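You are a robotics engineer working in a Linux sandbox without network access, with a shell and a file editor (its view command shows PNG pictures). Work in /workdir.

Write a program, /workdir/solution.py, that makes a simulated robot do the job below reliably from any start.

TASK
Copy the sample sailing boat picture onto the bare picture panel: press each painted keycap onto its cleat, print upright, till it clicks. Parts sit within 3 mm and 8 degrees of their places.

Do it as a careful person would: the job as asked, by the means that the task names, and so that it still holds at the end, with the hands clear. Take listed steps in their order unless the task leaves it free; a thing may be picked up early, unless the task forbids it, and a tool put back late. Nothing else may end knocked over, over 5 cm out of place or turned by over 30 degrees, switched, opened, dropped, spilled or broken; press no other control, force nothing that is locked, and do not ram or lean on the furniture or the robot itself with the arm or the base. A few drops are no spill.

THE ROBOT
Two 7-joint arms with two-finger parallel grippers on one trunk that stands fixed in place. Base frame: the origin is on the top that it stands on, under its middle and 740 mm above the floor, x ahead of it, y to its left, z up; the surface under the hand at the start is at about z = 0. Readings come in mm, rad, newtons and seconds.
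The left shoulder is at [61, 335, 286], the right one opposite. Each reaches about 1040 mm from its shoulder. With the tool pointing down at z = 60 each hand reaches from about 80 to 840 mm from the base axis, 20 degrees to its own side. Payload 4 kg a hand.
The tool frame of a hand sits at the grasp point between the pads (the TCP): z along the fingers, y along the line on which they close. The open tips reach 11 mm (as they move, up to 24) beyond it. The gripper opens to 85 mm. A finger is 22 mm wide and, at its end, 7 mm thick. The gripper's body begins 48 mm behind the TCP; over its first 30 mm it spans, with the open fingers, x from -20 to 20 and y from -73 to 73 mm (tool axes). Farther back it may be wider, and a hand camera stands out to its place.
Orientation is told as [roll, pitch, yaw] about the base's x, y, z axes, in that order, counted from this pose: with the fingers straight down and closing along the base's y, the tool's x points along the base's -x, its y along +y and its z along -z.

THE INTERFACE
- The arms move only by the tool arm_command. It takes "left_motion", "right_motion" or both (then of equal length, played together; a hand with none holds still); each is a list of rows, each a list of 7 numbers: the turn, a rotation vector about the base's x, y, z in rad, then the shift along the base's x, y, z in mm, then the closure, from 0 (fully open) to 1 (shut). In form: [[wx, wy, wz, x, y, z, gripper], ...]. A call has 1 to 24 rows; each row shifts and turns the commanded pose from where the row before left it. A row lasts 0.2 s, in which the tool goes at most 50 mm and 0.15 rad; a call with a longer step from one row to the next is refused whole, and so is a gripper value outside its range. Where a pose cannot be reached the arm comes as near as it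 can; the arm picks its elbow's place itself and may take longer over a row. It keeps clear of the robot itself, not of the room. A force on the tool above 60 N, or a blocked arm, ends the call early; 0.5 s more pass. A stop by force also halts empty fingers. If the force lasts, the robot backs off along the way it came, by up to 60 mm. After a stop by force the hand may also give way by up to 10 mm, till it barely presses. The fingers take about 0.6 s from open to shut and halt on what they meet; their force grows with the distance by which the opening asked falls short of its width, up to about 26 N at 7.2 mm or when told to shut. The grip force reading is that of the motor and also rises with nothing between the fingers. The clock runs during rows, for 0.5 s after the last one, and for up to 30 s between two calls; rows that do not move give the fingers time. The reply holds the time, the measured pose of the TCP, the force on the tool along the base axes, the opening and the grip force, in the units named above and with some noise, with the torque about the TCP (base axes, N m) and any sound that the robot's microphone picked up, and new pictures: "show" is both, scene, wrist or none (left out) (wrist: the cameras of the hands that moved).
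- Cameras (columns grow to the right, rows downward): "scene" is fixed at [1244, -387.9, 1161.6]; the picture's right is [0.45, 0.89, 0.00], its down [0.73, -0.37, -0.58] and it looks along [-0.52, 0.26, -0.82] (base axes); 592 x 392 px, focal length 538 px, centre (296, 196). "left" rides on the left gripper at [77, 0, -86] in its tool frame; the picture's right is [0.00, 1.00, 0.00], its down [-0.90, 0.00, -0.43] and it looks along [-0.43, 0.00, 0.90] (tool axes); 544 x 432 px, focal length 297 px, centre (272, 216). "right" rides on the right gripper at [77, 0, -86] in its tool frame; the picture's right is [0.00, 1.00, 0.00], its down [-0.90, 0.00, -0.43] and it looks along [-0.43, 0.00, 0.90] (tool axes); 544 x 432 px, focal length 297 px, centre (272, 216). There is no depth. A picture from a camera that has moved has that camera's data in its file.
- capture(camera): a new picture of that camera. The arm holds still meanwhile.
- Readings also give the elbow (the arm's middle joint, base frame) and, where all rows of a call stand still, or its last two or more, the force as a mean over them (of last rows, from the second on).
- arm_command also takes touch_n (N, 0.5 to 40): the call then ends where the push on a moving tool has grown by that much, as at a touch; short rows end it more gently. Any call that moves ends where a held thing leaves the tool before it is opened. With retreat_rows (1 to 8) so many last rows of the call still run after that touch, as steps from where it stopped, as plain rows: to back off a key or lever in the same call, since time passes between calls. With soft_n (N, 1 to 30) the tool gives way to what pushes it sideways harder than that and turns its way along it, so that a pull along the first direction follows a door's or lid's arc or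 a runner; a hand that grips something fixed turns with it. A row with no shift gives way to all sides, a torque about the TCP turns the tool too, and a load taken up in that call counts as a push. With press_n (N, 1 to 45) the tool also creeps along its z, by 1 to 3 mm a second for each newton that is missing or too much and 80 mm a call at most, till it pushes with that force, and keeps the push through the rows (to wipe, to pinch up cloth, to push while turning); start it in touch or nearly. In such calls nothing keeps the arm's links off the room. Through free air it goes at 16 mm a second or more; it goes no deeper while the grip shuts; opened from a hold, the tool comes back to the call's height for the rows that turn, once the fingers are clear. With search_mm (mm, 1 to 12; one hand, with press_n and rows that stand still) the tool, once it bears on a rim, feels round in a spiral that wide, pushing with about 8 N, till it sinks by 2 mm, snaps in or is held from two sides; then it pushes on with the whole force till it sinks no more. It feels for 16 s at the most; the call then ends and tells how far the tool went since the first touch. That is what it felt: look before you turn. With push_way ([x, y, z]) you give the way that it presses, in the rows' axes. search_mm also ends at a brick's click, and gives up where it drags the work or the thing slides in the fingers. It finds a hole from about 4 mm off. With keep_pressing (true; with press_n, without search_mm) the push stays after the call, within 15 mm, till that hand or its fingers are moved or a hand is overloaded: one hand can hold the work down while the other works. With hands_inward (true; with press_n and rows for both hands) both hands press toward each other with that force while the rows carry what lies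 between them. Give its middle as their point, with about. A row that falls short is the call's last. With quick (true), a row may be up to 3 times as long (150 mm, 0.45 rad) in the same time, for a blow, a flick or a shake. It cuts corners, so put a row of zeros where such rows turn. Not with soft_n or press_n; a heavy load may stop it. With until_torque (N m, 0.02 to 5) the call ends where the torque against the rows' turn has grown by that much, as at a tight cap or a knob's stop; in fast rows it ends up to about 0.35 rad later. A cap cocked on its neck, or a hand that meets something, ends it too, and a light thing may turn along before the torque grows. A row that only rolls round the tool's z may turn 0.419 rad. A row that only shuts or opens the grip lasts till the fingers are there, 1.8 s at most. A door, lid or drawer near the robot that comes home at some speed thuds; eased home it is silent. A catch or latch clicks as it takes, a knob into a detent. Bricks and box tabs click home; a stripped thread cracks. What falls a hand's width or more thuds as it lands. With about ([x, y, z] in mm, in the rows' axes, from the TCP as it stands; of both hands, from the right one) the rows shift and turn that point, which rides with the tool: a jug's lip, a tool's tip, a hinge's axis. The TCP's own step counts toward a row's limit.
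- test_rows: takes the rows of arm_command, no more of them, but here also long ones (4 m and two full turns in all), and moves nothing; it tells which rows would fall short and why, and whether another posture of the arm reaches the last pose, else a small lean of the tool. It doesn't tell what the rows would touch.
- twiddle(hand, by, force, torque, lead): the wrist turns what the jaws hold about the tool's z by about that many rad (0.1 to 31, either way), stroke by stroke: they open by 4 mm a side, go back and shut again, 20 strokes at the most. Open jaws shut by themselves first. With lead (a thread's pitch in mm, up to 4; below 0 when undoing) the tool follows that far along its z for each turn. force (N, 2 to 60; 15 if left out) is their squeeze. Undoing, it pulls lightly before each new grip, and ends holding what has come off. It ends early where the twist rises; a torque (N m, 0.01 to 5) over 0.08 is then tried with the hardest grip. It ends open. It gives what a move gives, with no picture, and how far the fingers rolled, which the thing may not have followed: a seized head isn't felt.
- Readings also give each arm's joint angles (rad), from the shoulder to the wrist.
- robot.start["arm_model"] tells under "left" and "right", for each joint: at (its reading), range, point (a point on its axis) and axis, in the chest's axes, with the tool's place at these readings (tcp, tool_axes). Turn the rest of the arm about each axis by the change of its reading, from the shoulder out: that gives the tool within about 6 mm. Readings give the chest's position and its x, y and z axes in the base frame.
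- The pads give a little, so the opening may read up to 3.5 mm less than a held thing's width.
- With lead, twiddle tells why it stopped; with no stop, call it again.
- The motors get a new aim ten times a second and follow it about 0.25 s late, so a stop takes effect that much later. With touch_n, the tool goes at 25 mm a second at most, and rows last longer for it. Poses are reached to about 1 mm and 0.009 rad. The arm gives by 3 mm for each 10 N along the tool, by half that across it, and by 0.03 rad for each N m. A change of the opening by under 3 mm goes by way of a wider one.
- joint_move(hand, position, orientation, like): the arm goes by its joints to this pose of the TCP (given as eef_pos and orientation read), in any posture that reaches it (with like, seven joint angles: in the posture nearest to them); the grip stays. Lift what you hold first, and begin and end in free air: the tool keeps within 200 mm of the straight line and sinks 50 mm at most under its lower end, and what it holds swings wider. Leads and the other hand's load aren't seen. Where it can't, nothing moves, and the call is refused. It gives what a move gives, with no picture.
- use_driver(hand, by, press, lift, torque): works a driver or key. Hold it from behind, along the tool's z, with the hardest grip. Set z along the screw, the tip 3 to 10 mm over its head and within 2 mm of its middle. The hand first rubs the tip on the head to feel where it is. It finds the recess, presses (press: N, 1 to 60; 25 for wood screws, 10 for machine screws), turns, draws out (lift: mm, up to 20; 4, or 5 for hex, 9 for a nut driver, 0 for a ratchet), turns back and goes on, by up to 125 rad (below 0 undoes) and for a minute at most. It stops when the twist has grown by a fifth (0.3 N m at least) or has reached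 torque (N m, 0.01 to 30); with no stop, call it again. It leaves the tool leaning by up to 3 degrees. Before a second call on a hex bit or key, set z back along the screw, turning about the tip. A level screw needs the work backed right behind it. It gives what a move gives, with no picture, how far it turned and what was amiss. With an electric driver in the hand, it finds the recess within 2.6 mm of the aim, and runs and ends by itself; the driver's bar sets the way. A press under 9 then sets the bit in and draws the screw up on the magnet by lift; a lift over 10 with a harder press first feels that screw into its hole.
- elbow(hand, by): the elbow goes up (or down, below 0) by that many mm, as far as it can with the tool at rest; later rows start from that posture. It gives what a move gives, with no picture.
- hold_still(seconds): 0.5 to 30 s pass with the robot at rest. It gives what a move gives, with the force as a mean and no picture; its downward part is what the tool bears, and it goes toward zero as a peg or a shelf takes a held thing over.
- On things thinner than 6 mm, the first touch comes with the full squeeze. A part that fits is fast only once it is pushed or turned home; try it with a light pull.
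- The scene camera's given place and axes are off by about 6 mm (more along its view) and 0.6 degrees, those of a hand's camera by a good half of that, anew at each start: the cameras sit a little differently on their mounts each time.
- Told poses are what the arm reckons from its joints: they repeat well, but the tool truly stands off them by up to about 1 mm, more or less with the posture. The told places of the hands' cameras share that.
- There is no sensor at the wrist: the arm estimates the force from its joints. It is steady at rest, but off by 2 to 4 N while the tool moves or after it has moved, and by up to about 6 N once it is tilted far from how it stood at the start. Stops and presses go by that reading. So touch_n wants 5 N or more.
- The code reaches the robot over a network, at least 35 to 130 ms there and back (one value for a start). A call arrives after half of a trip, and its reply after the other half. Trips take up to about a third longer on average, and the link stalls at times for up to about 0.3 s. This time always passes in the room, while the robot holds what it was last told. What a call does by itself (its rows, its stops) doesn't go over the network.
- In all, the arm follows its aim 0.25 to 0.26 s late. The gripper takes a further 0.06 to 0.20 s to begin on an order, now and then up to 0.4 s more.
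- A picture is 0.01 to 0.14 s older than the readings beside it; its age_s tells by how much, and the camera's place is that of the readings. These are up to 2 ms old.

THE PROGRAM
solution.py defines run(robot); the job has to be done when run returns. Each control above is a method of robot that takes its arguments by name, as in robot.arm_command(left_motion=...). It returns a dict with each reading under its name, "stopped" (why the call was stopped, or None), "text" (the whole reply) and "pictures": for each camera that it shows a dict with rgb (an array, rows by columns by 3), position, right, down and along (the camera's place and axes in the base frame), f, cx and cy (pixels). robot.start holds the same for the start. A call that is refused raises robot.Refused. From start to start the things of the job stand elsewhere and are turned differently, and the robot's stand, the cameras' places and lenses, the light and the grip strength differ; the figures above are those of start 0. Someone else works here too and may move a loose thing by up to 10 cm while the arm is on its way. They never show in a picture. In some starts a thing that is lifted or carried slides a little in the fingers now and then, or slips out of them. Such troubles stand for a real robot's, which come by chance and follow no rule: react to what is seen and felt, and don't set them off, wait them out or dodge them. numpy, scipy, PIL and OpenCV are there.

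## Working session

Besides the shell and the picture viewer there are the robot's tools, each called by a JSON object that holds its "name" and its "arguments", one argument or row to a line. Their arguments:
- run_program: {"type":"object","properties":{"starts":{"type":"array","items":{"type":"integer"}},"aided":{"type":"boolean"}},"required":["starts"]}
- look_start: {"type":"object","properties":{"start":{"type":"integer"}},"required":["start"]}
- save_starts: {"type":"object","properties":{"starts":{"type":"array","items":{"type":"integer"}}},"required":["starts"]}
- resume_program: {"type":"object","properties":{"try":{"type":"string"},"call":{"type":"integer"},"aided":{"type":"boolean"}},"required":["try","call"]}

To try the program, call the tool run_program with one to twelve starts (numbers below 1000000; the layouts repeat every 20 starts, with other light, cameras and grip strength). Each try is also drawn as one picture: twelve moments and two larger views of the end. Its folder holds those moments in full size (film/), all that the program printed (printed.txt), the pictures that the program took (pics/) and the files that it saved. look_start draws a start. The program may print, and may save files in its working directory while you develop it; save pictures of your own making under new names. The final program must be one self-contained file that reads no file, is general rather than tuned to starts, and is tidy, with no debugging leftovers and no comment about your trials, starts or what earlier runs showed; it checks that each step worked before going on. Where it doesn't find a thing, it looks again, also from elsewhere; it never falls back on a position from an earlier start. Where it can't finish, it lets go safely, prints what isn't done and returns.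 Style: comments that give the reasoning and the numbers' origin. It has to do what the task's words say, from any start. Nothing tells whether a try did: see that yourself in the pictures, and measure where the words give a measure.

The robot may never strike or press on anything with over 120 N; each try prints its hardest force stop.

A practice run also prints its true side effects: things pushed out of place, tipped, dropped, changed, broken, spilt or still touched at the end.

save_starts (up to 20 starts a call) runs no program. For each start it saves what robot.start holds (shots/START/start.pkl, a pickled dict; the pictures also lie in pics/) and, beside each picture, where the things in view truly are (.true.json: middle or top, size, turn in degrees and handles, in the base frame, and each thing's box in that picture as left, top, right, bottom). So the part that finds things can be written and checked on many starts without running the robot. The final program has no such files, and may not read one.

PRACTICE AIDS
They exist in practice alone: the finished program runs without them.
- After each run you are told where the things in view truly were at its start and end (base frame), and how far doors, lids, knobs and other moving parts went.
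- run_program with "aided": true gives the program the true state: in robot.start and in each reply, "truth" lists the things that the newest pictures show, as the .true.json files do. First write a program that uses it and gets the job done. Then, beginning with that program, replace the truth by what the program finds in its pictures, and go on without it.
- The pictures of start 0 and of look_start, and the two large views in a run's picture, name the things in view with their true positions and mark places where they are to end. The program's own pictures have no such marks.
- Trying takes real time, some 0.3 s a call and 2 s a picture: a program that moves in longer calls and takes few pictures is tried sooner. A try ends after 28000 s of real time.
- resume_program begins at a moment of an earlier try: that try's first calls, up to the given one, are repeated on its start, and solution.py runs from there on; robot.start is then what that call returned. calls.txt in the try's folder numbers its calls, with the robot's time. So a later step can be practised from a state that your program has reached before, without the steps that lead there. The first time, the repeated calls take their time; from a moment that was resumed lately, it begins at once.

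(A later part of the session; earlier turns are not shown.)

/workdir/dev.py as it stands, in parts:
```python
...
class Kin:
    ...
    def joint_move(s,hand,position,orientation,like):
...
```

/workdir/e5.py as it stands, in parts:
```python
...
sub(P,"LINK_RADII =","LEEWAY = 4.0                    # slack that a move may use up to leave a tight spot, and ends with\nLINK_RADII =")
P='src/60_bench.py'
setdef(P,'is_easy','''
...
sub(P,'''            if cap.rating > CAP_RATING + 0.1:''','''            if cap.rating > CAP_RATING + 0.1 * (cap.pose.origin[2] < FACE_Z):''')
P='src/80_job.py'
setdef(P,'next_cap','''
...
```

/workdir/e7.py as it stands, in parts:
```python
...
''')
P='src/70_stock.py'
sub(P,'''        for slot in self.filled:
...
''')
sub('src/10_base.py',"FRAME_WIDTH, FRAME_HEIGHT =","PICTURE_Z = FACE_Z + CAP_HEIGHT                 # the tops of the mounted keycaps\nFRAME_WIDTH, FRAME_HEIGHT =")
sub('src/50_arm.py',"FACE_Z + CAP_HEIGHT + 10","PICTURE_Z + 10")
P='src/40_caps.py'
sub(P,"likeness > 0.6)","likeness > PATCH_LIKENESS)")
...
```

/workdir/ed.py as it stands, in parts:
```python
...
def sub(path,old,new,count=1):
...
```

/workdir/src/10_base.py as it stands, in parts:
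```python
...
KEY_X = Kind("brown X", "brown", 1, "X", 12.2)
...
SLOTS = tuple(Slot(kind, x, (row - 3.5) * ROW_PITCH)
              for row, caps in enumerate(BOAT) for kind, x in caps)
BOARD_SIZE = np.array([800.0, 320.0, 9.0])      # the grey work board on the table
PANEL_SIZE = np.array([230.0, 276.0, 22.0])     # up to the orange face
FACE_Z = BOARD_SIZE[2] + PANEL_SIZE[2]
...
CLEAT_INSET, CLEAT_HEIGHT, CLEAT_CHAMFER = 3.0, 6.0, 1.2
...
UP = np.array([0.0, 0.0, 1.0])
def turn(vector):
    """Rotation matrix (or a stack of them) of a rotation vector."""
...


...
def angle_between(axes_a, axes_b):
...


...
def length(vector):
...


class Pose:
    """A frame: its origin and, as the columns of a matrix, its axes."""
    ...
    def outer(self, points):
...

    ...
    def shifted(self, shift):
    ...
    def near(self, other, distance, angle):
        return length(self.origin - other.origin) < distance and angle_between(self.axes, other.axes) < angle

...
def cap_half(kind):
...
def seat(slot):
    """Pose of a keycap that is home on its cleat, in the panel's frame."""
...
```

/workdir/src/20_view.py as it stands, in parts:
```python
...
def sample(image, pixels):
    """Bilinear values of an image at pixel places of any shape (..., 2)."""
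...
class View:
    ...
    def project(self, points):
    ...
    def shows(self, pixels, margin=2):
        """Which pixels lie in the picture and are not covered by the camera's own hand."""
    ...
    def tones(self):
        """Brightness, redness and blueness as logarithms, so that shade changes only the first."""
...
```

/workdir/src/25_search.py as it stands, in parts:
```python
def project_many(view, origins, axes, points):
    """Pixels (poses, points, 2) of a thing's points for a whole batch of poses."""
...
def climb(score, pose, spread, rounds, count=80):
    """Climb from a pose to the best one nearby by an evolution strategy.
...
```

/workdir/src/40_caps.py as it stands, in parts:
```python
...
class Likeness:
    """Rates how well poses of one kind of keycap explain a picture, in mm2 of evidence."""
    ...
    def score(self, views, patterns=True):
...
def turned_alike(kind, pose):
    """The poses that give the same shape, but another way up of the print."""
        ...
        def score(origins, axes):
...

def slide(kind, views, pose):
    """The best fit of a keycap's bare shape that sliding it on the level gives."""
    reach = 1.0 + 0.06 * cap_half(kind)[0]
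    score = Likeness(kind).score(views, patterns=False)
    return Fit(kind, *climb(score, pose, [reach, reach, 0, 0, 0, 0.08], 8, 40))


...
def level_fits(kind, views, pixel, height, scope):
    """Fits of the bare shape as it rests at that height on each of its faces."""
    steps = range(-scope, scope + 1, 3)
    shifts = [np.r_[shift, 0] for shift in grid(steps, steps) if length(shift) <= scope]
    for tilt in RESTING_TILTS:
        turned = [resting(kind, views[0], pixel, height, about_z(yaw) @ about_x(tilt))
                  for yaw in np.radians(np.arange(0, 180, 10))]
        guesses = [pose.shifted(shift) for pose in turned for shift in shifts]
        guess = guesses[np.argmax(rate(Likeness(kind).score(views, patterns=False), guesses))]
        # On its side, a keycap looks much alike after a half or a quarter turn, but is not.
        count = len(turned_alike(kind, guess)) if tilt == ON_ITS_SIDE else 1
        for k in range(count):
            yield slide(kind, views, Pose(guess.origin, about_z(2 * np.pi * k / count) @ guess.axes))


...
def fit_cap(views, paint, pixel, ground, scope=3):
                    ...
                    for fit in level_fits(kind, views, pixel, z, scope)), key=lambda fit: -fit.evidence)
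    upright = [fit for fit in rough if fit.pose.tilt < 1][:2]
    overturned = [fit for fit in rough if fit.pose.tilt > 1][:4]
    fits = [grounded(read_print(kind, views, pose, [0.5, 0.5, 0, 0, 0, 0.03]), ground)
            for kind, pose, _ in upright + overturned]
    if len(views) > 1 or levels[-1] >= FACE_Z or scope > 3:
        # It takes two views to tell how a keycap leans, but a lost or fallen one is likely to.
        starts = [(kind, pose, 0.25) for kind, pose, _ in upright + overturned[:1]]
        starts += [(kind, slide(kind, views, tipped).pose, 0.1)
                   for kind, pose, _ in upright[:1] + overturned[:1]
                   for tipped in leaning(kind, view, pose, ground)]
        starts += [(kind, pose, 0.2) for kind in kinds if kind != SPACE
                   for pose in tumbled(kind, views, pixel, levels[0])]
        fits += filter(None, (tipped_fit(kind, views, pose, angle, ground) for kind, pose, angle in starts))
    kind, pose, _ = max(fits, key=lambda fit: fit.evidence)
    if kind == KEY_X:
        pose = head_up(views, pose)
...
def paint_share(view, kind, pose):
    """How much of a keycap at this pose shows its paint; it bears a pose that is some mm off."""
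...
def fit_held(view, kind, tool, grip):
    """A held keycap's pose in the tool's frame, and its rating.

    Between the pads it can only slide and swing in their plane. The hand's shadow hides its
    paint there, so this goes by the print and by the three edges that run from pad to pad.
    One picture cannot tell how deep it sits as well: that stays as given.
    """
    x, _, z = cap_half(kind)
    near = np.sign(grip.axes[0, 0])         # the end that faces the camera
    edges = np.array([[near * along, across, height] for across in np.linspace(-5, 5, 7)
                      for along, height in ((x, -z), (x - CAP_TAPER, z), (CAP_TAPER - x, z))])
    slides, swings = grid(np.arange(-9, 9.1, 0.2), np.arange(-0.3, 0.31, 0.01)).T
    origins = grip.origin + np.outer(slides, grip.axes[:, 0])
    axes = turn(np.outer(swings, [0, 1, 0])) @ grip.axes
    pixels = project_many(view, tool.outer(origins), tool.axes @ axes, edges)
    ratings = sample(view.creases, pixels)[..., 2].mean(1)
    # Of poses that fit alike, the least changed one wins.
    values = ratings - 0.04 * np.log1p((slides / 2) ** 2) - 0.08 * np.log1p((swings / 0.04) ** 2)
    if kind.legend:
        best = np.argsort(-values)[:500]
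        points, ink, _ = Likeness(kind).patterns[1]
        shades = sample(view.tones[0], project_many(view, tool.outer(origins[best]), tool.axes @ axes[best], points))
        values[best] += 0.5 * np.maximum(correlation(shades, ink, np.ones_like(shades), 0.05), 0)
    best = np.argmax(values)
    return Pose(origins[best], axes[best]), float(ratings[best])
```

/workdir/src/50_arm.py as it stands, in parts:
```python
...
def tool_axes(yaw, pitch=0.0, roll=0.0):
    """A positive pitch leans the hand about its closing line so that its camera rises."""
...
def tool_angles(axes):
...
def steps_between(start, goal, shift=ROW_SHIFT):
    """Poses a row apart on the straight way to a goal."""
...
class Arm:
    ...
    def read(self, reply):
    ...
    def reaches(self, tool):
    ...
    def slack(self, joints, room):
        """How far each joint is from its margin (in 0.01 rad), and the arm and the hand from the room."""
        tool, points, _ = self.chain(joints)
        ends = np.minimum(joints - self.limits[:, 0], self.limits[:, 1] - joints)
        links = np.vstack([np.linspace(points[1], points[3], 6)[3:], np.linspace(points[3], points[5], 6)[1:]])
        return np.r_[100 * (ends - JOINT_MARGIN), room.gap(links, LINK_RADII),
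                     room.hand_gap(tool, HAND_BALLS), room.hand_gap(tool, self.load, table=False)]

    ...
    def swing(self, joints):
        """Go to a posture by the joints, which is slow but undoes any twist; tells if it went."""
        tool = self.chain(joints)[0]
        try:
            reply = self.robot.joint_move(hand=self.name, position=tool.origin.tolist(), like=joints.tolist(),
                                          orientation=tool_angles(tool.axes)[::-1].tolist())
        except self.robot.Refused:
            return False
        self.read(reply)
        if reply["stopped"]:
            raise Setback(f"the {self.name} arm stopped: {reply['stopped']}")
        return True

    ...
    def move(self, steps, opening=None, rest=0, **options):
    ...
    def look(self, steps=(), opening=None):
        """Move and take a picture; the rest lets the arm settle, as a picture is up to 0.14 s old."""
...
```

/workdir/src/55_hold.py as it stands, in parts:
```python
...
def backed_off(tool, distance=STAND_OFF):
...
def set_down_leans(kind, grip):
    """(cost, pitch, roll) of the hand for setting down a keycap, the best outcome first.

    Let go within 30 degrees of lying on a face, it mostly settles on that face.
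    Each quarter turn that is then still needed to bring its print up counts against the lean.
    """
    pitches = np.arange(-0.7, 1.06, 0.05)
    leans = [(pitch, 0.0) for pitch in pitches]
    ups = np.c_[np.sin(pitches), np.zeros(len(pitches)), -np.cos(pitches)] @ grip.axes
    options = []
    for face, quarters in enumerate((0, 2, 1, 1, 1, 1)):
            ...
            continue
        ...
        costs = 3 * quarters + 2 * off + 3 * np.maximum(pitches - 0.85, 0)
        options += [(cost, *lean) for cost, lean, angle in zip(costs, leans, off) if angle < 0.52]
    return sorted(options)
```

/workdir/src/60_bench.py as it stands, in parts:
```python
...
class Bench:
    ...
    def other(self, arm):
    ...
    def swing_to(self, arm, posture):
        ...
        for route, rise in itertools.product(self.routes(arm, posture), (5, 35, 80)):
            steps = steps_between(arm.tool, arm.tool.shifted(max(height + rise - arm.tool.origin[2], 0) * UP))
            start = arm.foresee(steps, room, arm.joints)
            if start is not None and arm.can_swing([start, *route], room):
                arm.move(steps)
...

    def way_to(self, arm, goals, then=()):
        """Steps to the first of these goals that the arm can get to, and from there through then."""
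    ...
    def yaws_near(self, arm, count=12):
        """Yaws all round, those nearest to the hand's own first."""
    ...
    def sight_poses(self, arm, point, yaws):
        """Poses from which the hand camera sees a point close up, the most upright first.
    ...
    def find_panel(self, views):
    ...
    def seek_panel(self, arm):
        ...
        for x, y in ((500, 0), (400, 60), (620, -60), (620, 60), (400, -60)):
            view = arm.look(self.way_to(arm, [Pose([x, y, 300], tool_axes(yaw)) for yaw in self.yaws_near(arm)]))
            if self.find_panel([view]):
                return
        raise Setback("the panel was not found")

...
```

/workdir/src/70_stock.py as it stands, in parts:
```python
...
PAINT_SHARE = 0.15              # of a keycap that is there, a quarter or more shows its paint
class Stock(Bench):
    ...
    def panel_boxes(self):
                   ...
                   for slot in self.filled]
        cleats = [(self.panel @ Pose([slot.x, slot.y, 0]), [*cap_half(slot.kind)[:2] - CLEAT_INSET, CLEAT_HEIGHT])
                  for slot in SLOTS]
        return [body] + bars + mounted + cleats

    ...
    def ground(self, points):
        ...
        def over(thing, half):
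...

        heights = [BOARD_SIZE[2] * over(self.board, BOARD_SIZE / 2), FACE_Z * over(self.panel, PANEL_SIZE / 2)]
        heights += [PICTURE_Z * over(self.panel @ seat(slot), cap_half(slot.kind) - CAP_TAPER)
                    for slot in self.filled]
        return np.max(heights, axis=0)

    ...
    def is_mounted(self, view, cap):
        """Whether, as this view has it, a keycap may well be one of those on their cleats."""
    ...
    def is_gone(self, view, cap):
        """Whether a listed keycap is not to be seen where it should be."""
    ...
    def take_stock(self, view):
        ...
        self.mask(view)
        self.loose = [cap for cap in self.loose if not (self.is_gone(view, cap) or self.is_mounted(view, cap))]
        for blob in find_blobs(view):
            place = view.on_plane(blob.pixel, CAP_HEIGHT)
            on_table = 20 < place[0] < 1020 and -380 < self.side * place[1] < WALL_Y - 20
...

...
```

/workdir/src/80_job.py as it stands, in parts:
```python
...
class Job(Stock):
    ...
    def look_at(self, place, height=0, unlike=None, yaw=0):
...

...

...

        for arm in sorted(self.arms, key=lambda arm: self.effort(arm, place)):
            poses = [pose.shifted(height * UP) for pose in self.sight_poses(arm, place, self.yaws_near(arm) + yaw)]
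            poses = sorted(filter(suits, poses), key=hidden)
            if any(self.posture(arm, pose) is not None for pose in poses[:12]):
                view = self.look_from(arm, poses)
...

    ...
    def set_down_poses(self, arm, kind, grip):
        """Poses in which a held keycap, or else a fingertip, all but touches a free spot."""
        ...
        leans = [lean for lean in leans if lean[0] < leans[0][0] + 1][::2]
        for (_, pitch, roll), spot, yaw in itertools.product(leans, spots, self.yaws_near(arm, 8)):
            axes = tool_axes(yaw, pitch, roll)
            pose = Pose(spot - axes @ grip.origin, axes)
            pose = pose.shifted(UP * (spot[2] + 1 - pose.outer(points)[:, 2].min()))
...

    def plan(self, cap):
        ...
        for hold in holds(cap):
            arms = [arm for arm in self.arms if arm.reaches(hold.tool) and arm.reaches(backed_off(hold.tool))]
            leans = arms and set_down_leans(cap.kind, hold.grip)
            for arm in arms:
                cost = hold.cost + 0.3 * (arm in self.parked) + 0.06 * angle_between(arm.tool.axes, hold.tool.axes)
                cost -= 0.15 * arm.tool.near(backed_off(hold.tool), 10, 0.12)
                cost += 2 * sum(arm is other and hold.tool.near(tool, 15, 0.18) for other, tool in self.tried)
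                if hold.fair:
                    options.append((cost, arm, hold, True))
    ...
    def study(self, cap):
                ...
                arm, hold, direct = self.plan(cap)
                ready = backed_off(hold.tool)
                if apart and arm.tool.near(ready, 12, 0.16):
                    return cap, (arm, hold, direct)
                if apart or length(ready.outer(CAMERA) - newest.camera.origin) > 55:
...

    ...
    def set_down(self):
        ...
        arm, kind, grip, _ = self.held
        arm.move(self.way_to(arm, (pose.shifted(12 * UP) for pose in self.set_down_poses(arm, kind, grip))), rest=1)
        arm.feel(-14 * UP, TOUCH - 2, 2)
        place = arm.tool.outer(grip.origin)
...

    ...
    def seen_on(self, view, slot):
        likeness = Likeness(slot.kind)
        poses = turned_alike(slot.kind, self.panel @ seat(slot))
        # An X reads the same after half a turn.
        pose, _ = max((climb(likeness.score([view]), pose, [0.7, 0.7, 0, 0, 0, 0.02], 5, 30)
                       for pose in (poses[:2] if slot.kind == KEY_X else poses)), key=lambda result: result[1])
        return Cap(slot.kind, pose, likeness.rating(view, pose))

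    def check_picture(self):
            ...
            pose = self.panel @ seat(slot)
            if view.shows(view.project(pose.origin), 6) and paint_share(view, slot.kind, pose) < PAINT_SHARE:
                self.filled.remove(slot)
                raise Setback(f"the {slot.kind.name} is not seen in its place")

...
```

```bash
cd /workdir && cp -r src src_v025 && cat > e8.py <<'EOF'
exec(open('ed.py').read())
sub('src/10_base.py',"""        return length(self.origin - other.origin) < distance and angle_between(self.axes, other.axes) < angle""",
"""        return (length(self.origin - other.origin) < distance
                and angle_between(self.axes, other.axes) < angle)""")
sub('src/40_caps.py',"""        shades = sample(view.tones[0], project_many(view, tool.outer(origins[best]), tool.axes @ axes[best], points))
""","""        pixels = project_many(view, tool.outer(origins[best]), tool.axes @ axes[best], points)
        shades = sample(view.tones[0], pixels)
""")
sub('src/40_caps.py',"def slide(kind, views, pose):","def slid_fit(kind, views, pose):")
sub('src/40_caps.py',"yield slide(kind, views,","yield slid_fit(kind, views,")
sub('src/40_caps.py',"(kind, slide(kind, views, tipped)","(kind, slid_fit(kind, views, tipped)")
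sub('src/50_arm.py',"""        links = np.vstack([np.linspace(points[1], points[3], 6)[3:], np.linspace(points[3], points[5], 6)[1:]])
""","""        shoulder, elbow, wrist = points[1::2]
        links = np.vstack([np.linspace(shoulder, elbow, 6)[3:], np.linspace(elbow, wrist, 6)[1:]])
""")
sub('src/50_arm.py',"""            reply = self.robot.joint_move(hand=self.name, position=tool.origin.tolist(), like=joints.tolist(),
                                          orientation=tool_angles(tool.axes)[::-1].tolist())
""","""            reply = self.robot.joint_move(hand=self.name, position=tool.origin.tolist(),
                                          orientation=tool_angles(tool.axes)[::-1].tolist(),
                                          like=joints.tolist())
""")
sub('src/60_bench.py',"""            steps = steps_between(arm.tool, arm.tool.shifted(max(height + rise - arm.tool.origin[2], 0) * UP))
""","""            raised = arm.tool.shifted(max(height + rise - arm.tool.origin[2], 0) * UP)
            steps = steps_between(arm.tool, raised)
""")
sub('src/60_bench.py',"""            view = arm.look(self.way_to(arm, [Pose([x, y, 300], tool_axes(yaw)) for yaw in self.yaws_near(arm)]))
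            if self.find_panel([view]):
""","""            poses = [Pose([x, y, 300], tool_axes(yaw)) for yaw in self.yaws_near(arm)]
            if self.find_panel([arm.look(self.way_to(arm, poses))]):
""")
sub('src/70_stock.py',"""        cleats = [(self.panel @ Pose([slot.x, slot.y, 0]), [*cap_half(slot.kind)[:2] - CLEAT_INSET, CLEAT_HEIGHT])
                  for slot in SLOTS]
""","""        cleats = [(self.panel @ Pose([slot.x, slot.y, 0]),
                   [*cap_half(slot.kind)[:2] - CLEAT_INSET, CLEAT_HEIGHT]) for slot in SLOTS]
""")
sub('src/70_stock.py',"""        heights = [BOARD_SIZE[2] * over(self.board, BOARD_SIZE / 2), FACE_Z * over(self.panel, PANEL_SIZE / 2)]
""","""        heights = [BOARD_SIZE[2] * over(self.board, BOARD_SIZE / 2),
                   FACE_Z * over(self.panel, PANEL_SIZE / 2)]
""")
sub('src/70_stock.py',"""        self.loose = [cap for cap in self.loose if not (self.is_gone(view, cap) or self.is_mounted(view, cap))]
""","""        self.loose = [cap for cap in self.loose
                      if not (self.is_gone(view, cap) or self.is_mounted(view, cap))]
""")
sub('src/80_job.py',"""            poses = [pose.shifted(height * UP) for pose in self.sight_poses(arm, place, self.yaws_near(arm) + yaw)]
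            poses = sorted(filter(suits, poses), key=hidden)
""","""            poses = self.sight_poses(arm, place, self.yaws_near(arm) + yaw)
            poses = sorted(filter(suits, (pose.shifted(height * UP) for pose in poses)), key=hidden)
""")
sub('src/80_job.py',"""            arms = [arm for arm in self.arms if arm.reaches(hold.tool) and arm.reaches(backed_off(hold.tool))]
""","""            ready = backed_off(hold.tool)
            arms = [arm for arm in self.arms if arm.reaches(hold.tool) and arm.reaches(ready)]
""")
sub('src/80_job.py',"""                cost = hold.cost + 0.3 * (arm in self.parked) + 0.06 * angle_between(arm.tool.axes, hold.tool.axes)
                cost -= 0.15 * arm.tool.near(backed_off(hold.tool), 10, 0.12)
                cost += 2 * sum(arm is other and hold.tool.near(tool, 15, 0.18) for other, tool in self.tried)
""","""                # Less travel is a little better; a hold that has failed before is much worse.
                travel = (0.3 * (arm in self.parked) + 0.06 * angle_between(arm.tool.axes, ready.axes)
                          - 0.15 * arm.tool.near(ready, 10, 0.12))
                failed = sum(arm is other and hold.tool.near(tool, 15, 0.18) for other, tool in self.tried)
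                cost = hold.cost + travel + 2 * failed
""")
sub('src/80_job.py',"""        arm.move(self.way_to(arm, (pose.shifted(12 * UP) for pose in self.set_down_poses(arm, kind, grip))), rest=1)
""","""        poses = (pose.shifted(12 * UP) for pose in self.set_down_poses(arm, kind, grip))
        arm.move(self.way_to(arm, poses), rest=1)
""")
sub('src/80_job.py',"""        likeness = Likeness(slot.kind)
        poses = turned_alike(slot.kind, self.panel @ seat(slot))
        # An X reads the same after half a turn.
        pose, _ = max((climb(likeness.score([view]), pose, [0.7, 0.7, 0, 0, 0, 0.02], 5, 30)
                       for pose in (poses[:2] if slot.kind == KEY_X else poses)), key=lambda result: result[1])
""","""        \"\"\"The keycap on a slot as a picture shows it, with its print whichever way up.\"\"\"
        likeness = Likeness(slot.kind)
        poses = turned_alike(slot.kind, self.panel @ seat(slot))
        if slot.kind == KEY_X:      # it reads much the same after half a turn
            poses = poses[:2]
        pose, _ = max((climb(likeness.score([view]), pose, [0.7, 0.7, 0, 0, 0, 0.02], 5, 30)
                       for pose in poses), key=lambda result: result[1])
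""")
sub('src/80_job.py',"""            if view.shows(view.project(pose.origin), 6) and paint_share(view, slot.kind, pose) < PAINT_SHARE:
""","""            in_view = view.shows(view.project(pose.origin), 6)
            if in_view and paint_share(view, slot.kind, pose) < PAINT_SHARE:
""")
# the set-down lean has no roll
sub('src/55_hold.py','''"""(cost, pitch, roll) of the hand''','''"""(cost, pitch) of the hand''')
sub('src/55_hold.py',"""    leans = [(pitch, 0.0) for pitch in pitches]
""","")
sub('src/55_hold.py',"[(cost, *lean) for cost, lean, angle in zip(costs, leans, off) if angle < 0.52]","[(cost, pitch) for cost, pitch, angle in zip(costs, pitches, off) if angle < 0.52]")
sub('src/80_job.py',"""        for (_, pitch, roll), spot, yaw in itertools.product(leans, spots, self.yaws_near(arm, 8)):
            axes = tool_axes(yaw, pitch, roll)
""","""        for (_, pitch), spot, yaw in itertools.product(leans, spots, self.yaws_near(arm, 8)):
            axes = tool_axes(yaw, pitch)
""")
EOF
python e8.py && grep -n '.\{109,\}' src/*.py; sh build.sh; python lint.py; cat t23.py; cat t36.py; cat devlog.py; nproc
```

```text
undefined []
attr undefined ['EDGE_STEPS', 'PRINT_WORTH', 'EDGE_WORTH']
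once only ['__matmul__']
long lines 0 max 108
# regression of fit_cap on cases.pkl
exec(open('dev.py').read())
C=pickle.load(open('cases.pkl','rb')); ims=[]; t0=time.time(); E=[]
for k,c in C.items():
    if len(sys.argv)>1 and not eval(sys.argv[1]): continue
    j,V,kind,px=case(c); cap=fit_cap(V,kind.paint,px,j.ground); t=c['t']; e=cap.pose.origin-t['centre']; tilt=np.degrees(cap.pose.tilt)
    dy=np.degrees(wrap(cap.pose.yaw-np.radians(t['yaw']))) if t['tilt']<60 else 0
    if kind in(SPACE,KEY_X): dy=(dy+90)%180-90
    E.append(e)
    if length(e)>2.2 or abs(tilt-t['tilt'])>5 or cap.rating<0.42 or abs(dy)>6 or cap.kind!=kind:
        print(k,cap.kind.name,e.round(1),'tilt %.0f/%d dyaw %.0f r %.2f'%(tilt,t['tilt'],dy,cap.rating))
        ims+=[crop(v,cap.kind,cap.pose,str(k[1]),r=int(max(45,2.4*cap_half(kind)[0])),out=280) for v in V]
print(len(E),np.std(E,0),'%.1f s each'%((time.time()-t0)/len(E)))
if ims: ims=ims[:16]; ims+=[ims[0]*0]*(-len(ims)%4); cv2.imwrite('m.png',np.vstack([np.hstack(ims[i:i+4]) for i in range(0,len(ims),4)]))
# first stock from the sweeps: phantoms / misses
exec(open('dev.py').read())
for d in sorted(glob.glob(sys.argv[1])):
    S=pickle.load(open(d+'/state.pkl','rb')); n=next((s['n'] for s in S if s['loose']),None)
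    if n is None: continue
    j,L=restore(d,n); old=j.loose; j.loose=[]; t0=time.time()
    for i in range(n+1):
        if L[i][0]=='sweep' and L[i][3].get('pictures'): j.take_stock(viewat(j,L,i))
    print(d[5:],len(old),len(j.loose),'%.0fs'%(time.time()-t0),[(c.kind.name,c.pose.origin.round(),round(c.rating,2)) for c in j.loose if all(length(c.pose.origin-o.pose.origin)>8 for o in old)],flush=True)


import pickle as _pk, time as _tm
LOG = []
TAG = ['']
VERBOSE = True
np.set_printoptions(precision=1, suppress=True, linewidth=200)
_f = open('trace.txt', 'w')
def _p(*a): print('%6.1f' % LOG[-1][3]['clock'], '#%d' % (len(LOG) - 1), *a, file=_f, flush=True)
class _Rec:
    def __init__(s, robot):
        s._r = robot; s.start = robot.start; s.Refused = robot.Refused
        LOG.append(('start', 'start', {}, robot.start, 0))
    def __getattr__(s, name):
        f = getattr(s._r, name)
        def g(**kw):
            t = _tm.time()
            try: rep = f(**kw)
            except s.Refused as e: _p('   ! REFUSED', name, e); raise
            LOG.append((TAG[0], name, kw, rep, _tm.time() - t))
            if rep.get('stopped') and 'as was asked' not in rep['stopped'] or rep.get('heard'): _p('   !', TAG[0], '' if 'as was asked' in str(rep.get('stopped')) else rep.get('stopped'), rep.get('heard'))
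            return rep
        return g
def _show(x):
    if isinstance(x, Cap): return '%s %s yaw %.0f tilt %.0f r %.2f' % (x.kind.name, x.pose.origin, np.degrees(x.pose.yaw), np.degrees(x.pose.tilt), x.rating)
    if isinstance(x, Hold): return 'hold %s w %.0f open %.0f cost %.2f grip %s' % (np.degrees(tool_angles(x.tool.axes)), x.width, x.opening, x.cost, x.grip.origin)
    if isinstance(x, Arm): return x.name
    if isinstance(x, Kind): return x.name
    if isinstance(x, Slot): return '%s@%.0f,%.0f' % (x.kind.name, x.x, x.y)
    if isinstance(x, Pose): return '%s zx %.1f' % (x.origin, np.degrees(x.axes[0, 2]))
    if isinstance(x, View): return 'v'
    if isinstance(x, (tuple, list)): return '(' + ', '.join(_show(y) for y in x) + ')'
    if isinstance(x, float): return '%.2f' % x
    return str(x)
STATE = []
def _state(j):
    g = lambda p: p and (p.origin, p.axes)
    return dict(n=len(LOG) - 1, panel=g(j.panel), board=g(j.board), sample=g(j.sample), side=j.side, filled=[SLOTS.index(s) for s in j.filled], parked=[a.name for a in j.parked],
                loose=[(KINDS.index(c.kind), g(c.pose), c.rating) for c in j.loose], cal={a.name: (a.calibration.mount.copy(), a.calibration.grey.copy()) for a in j.arms})
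def _wrap(cls, name, after=None, tag=True):
    f = getattr(cls, name) if cls else globals()[name]
    def g(*a, **k):
        old = TAG[0]
        if tag: TAG[0] = name
        if cls and isinstance(a[0], Job): STATE.append(_state(a[0]))
        try: r = f(*a, **k)
        except Setback as e:
            if not hasattr(e, 'told'): e.told = 1; _p('SETBACK in', name, e)
            raise
        finally: TAG[0] = old
        if after: _p(name, after(a, r))
        return r
    setattr(cls, name, g) if cls else globals().__setitem__(name, g)
def _arm(a): r = LOG[-1][3]; return '%s %s F %s open %.1f' % (a.name, a.tool.origin, np.array(r[a.name + '_contact_force']), a.opening)
_wrap(Job, 'advance', lambda a, r: 'ok filled %d loose %d\n' % (len(a[0].filled), len(a[0].loose)))
_wrap(Job, 'study', lambda a, r: _show(r))
_wrap(Job, 'identify', lambda a, r: '%d ' % len(a[1]) + _show(r), False)
_wrap(Job, 'pick', lambda a, r: _arm(a[1]))
for _n in ('mount', 'look_down', 'find_sample', 'sweep'): _wrap(Job, _n)
_wrap(Job, 'touch_down', lambda a, r: '%s h %.1f %s' % (a[2], r, _arm(a[0].held.arm)), False)
_wrap(Job, 'press', lambda a, r: '%s %s h %.1f' % (_show(a[1]), r, SHORT[0] - PRESS * GIVE))
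_wrap(Job, 'press_again', lambda a, r: 'unheard %d' % a[0].unheard)
SHORT = [0]
for _n in ('set_down', 'recover', 'search', 'seek_panel'): _wrap(Job, _n, lambda a, r: _arm(a[0].working_arm()) + ' %s' % np.degrees(tool_angles(a[0].working_arm().tool.axes)))
_wrap(Job, 'calibrate', lambda a, r: '%s %s' % (a[1].name, a[1].calibration.mount * [1, 1, 1, 1e3, 1e3, 1e3]))
_wrap(Job, 'seen_on', lambda a, r: '%s off %s r %.2f' % (_show(a[2]), (a[0].panel @ seat(a[2])).inner(r.pose.origin), r.rating), False)
_wrap(Job, 'track_panel', lambda a, r: '%s %s %.2f' % (r, a[0].panel.origin[:2], np.degrees(a[0].panel.yaw)), False)
def _true(T):
    tr = LOG[-1][3].get('truth') or []
    t = min(tr, key=lambda t: length(T.outer([0, 0, 22]) - t['centre']), default=None)
    return ' TRUE %s tilt %s' % (T.inner(t['centre']), t['tilt']) if t and length(T.outer([0, 0, 22]) - t['centre']) < 15 else ''
_wrap(None, 'fit_held', lambda a, r: _show(a[3]) + ' -> ' + _show(r) + _true(a[2]), False)
_wrap(Arm, 'feel', lambda a, r: SHORT.__setitem__(0, r) or '%.0fN %.1f %s' % (a[2], r, _arm(a[0])), False)
_wrap(Arm, 'swing', lambda a, r: '%s %s %s' % (a[0].name, r, a[1]), False)
_wrap(Job, 'check_picture', lambda a, r: 'shares %s' % (100 * np.sort(SH[-19:])[:5]))
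SH = []
_ps = paint_share
def paint_share(*a): SH.append(_ps(*a)); return SH[-1]
_run = run
def run(robot):
    t = _tm.time()
    try: _run(_Rec(robot))
    finally:
        _pk.dump(LOG, open('log.pkl', 'wb')); _pk.dump(STATE, open('state.pkl', 'wb'))
        print('real %.0f s, in calls %.0f s' % (_tm.time() - t, sum(l[4] for l in LOG)))
2
```

```bash
cd /workdir; (OMP_NUM_THREADS=1 python t23.py > r23.txt 2>&1 &) ; OMP_NUM_THREADS=1 timeout 570 python t36.py 'runs/02[23]_*' 2>&1 | tail -15
```

```text
022_start63 19 19 19s []
022_start65 19 19 24s []
022_start67 19 19 15s []
022_start71 19 19 24s []
022_start74 19 19 9s []
022_start78 19 19 17s []
023_start34 19 19 10s []
023_start36 19 19 20s []
023_start38 19 19 9s []
023_start45 19 19 24s []
023_start51 20 20 22s []
023_start59 19 19 12s []
```

```bash
cd /workdir && OMP_NUM_THREADS=1 timeout 570 python t27.py 'runs/022_start6[35]' 2>&1 | tail -15; cat r23.txt
```

```text
022_start63 0.4s 1 ['#277 brown space bar [520.  30.  47.] r0.20']
022_start65 1.1s 0 []
```

```bash
cd /workdir && sleep 420; cat r23.txt; pgrep -f t23.py
```

```text
('019_start8', 457) blue Back [-1.2  2.1  0.1] tilt 1/0 dyaw 1 r 0.71
('023_start34', 70) white W [-0.2  2.3 14.5] tilt 0/0 dyaw 116 r 0.53
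('023_start34', 71) white W [-0.3  2.2 14.5] tilt 0/0 dyaw 116 r 0.53
('023_start34', 110) red R [ 0.7  0.3 -0.5] tilt 180/180 dyaw 0 r 0.39
('023_start34', 202) brown Shift [ 1.6 -0.2  0.7] tilt 100/0 dyaw 0 r 0.33
('023_start34', 206) brown Shift [ 2.  -0.7  3.1] tilt 5/0 dyaw 1 r 0.41
('023_start34', 208) brown Shift [ 2.1 -1.   2.2] tilt 1/0 dyaw -0 r 0.49
('023_start36', 121) brown X [ 0.9 -0.1 -0.5] tilt 180/180 dyaw 0 r 0.38
('023_start36', 282) red R [ 2.6 -1.9 -9.5] tilt 180/145 dyaw 0 r 0.57
('023_start36', 283) red R [ 0.9 -0.1 -1.9] tilt 152/145 dyaw 0 r 0.60
('023_start45', 200) white Enter [-0.5 -1.4  0. ] tilt 6/21 dyaw -1 r 0.55
('023_start45', 201) white Enter [-0.5 -1.3 -0.1] tilt 7/21 dyaw 0 r 0.50
('023_start45', 244) brown Shift [ 0.4  0.2 -0.9] tilt 2/0 dyaw -0 r 0.34
('023_start45', 245) brown Shift [ 0.1  0.4 -0.3] tilt 2/0 dyaw -0 r 0.35
('023_start45', 309) brown space bar [-2.9  2.  -0.5] tilt 0/0 dyaw 0 r 0.78
('023_start45', 572) white W [-1.8  1.6 -0.3] tilt 100/100 dyaw 0 r 0.37
('023_start51', 180) white Enter [-0.7 -1.6 -0.5] tilt 180/180 dyaw 0 r 0.41
('023_start51', 283) blue Back [-0.  -0.3 -0.3] tilt 100/100 dyaw 0 r 0.39
166 [0.76 0.78 1.83] 3.3 s each
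```

```bash
cd /workdir && cat src/*.py > solution.py && python -c "import ast;ast.parse(open('solution.py').read())" && grep -n -i -E 'truth|start [0-9]|trial|run [0-9]|open\(|pickle|TODO|debug' solution.py; tail -12 solution.py; cp solution.py final_v026.py
```

```text
344:    def apply(trial):
346:            mount[:] = trial[3:]
347:        return level(trial[0], trial[1], pose.origin[2], trial[2])
349:    def misses(trial):
350:        thing = apply(trial)
            self.park(arm)


def run(robot):
    job = Job(robot)
    for stage in (job.work, job.leave):
        try:
            stage()
        except Setback as setback:
            print(f"Cannot go on: {setback}.")
    missing = [slot.kind.name for slot in SLOTS if slot not in job.filled]
    print("Not done: " + ", ".join(missing) if missing else "Done: all keycaps are clicked on.")
```

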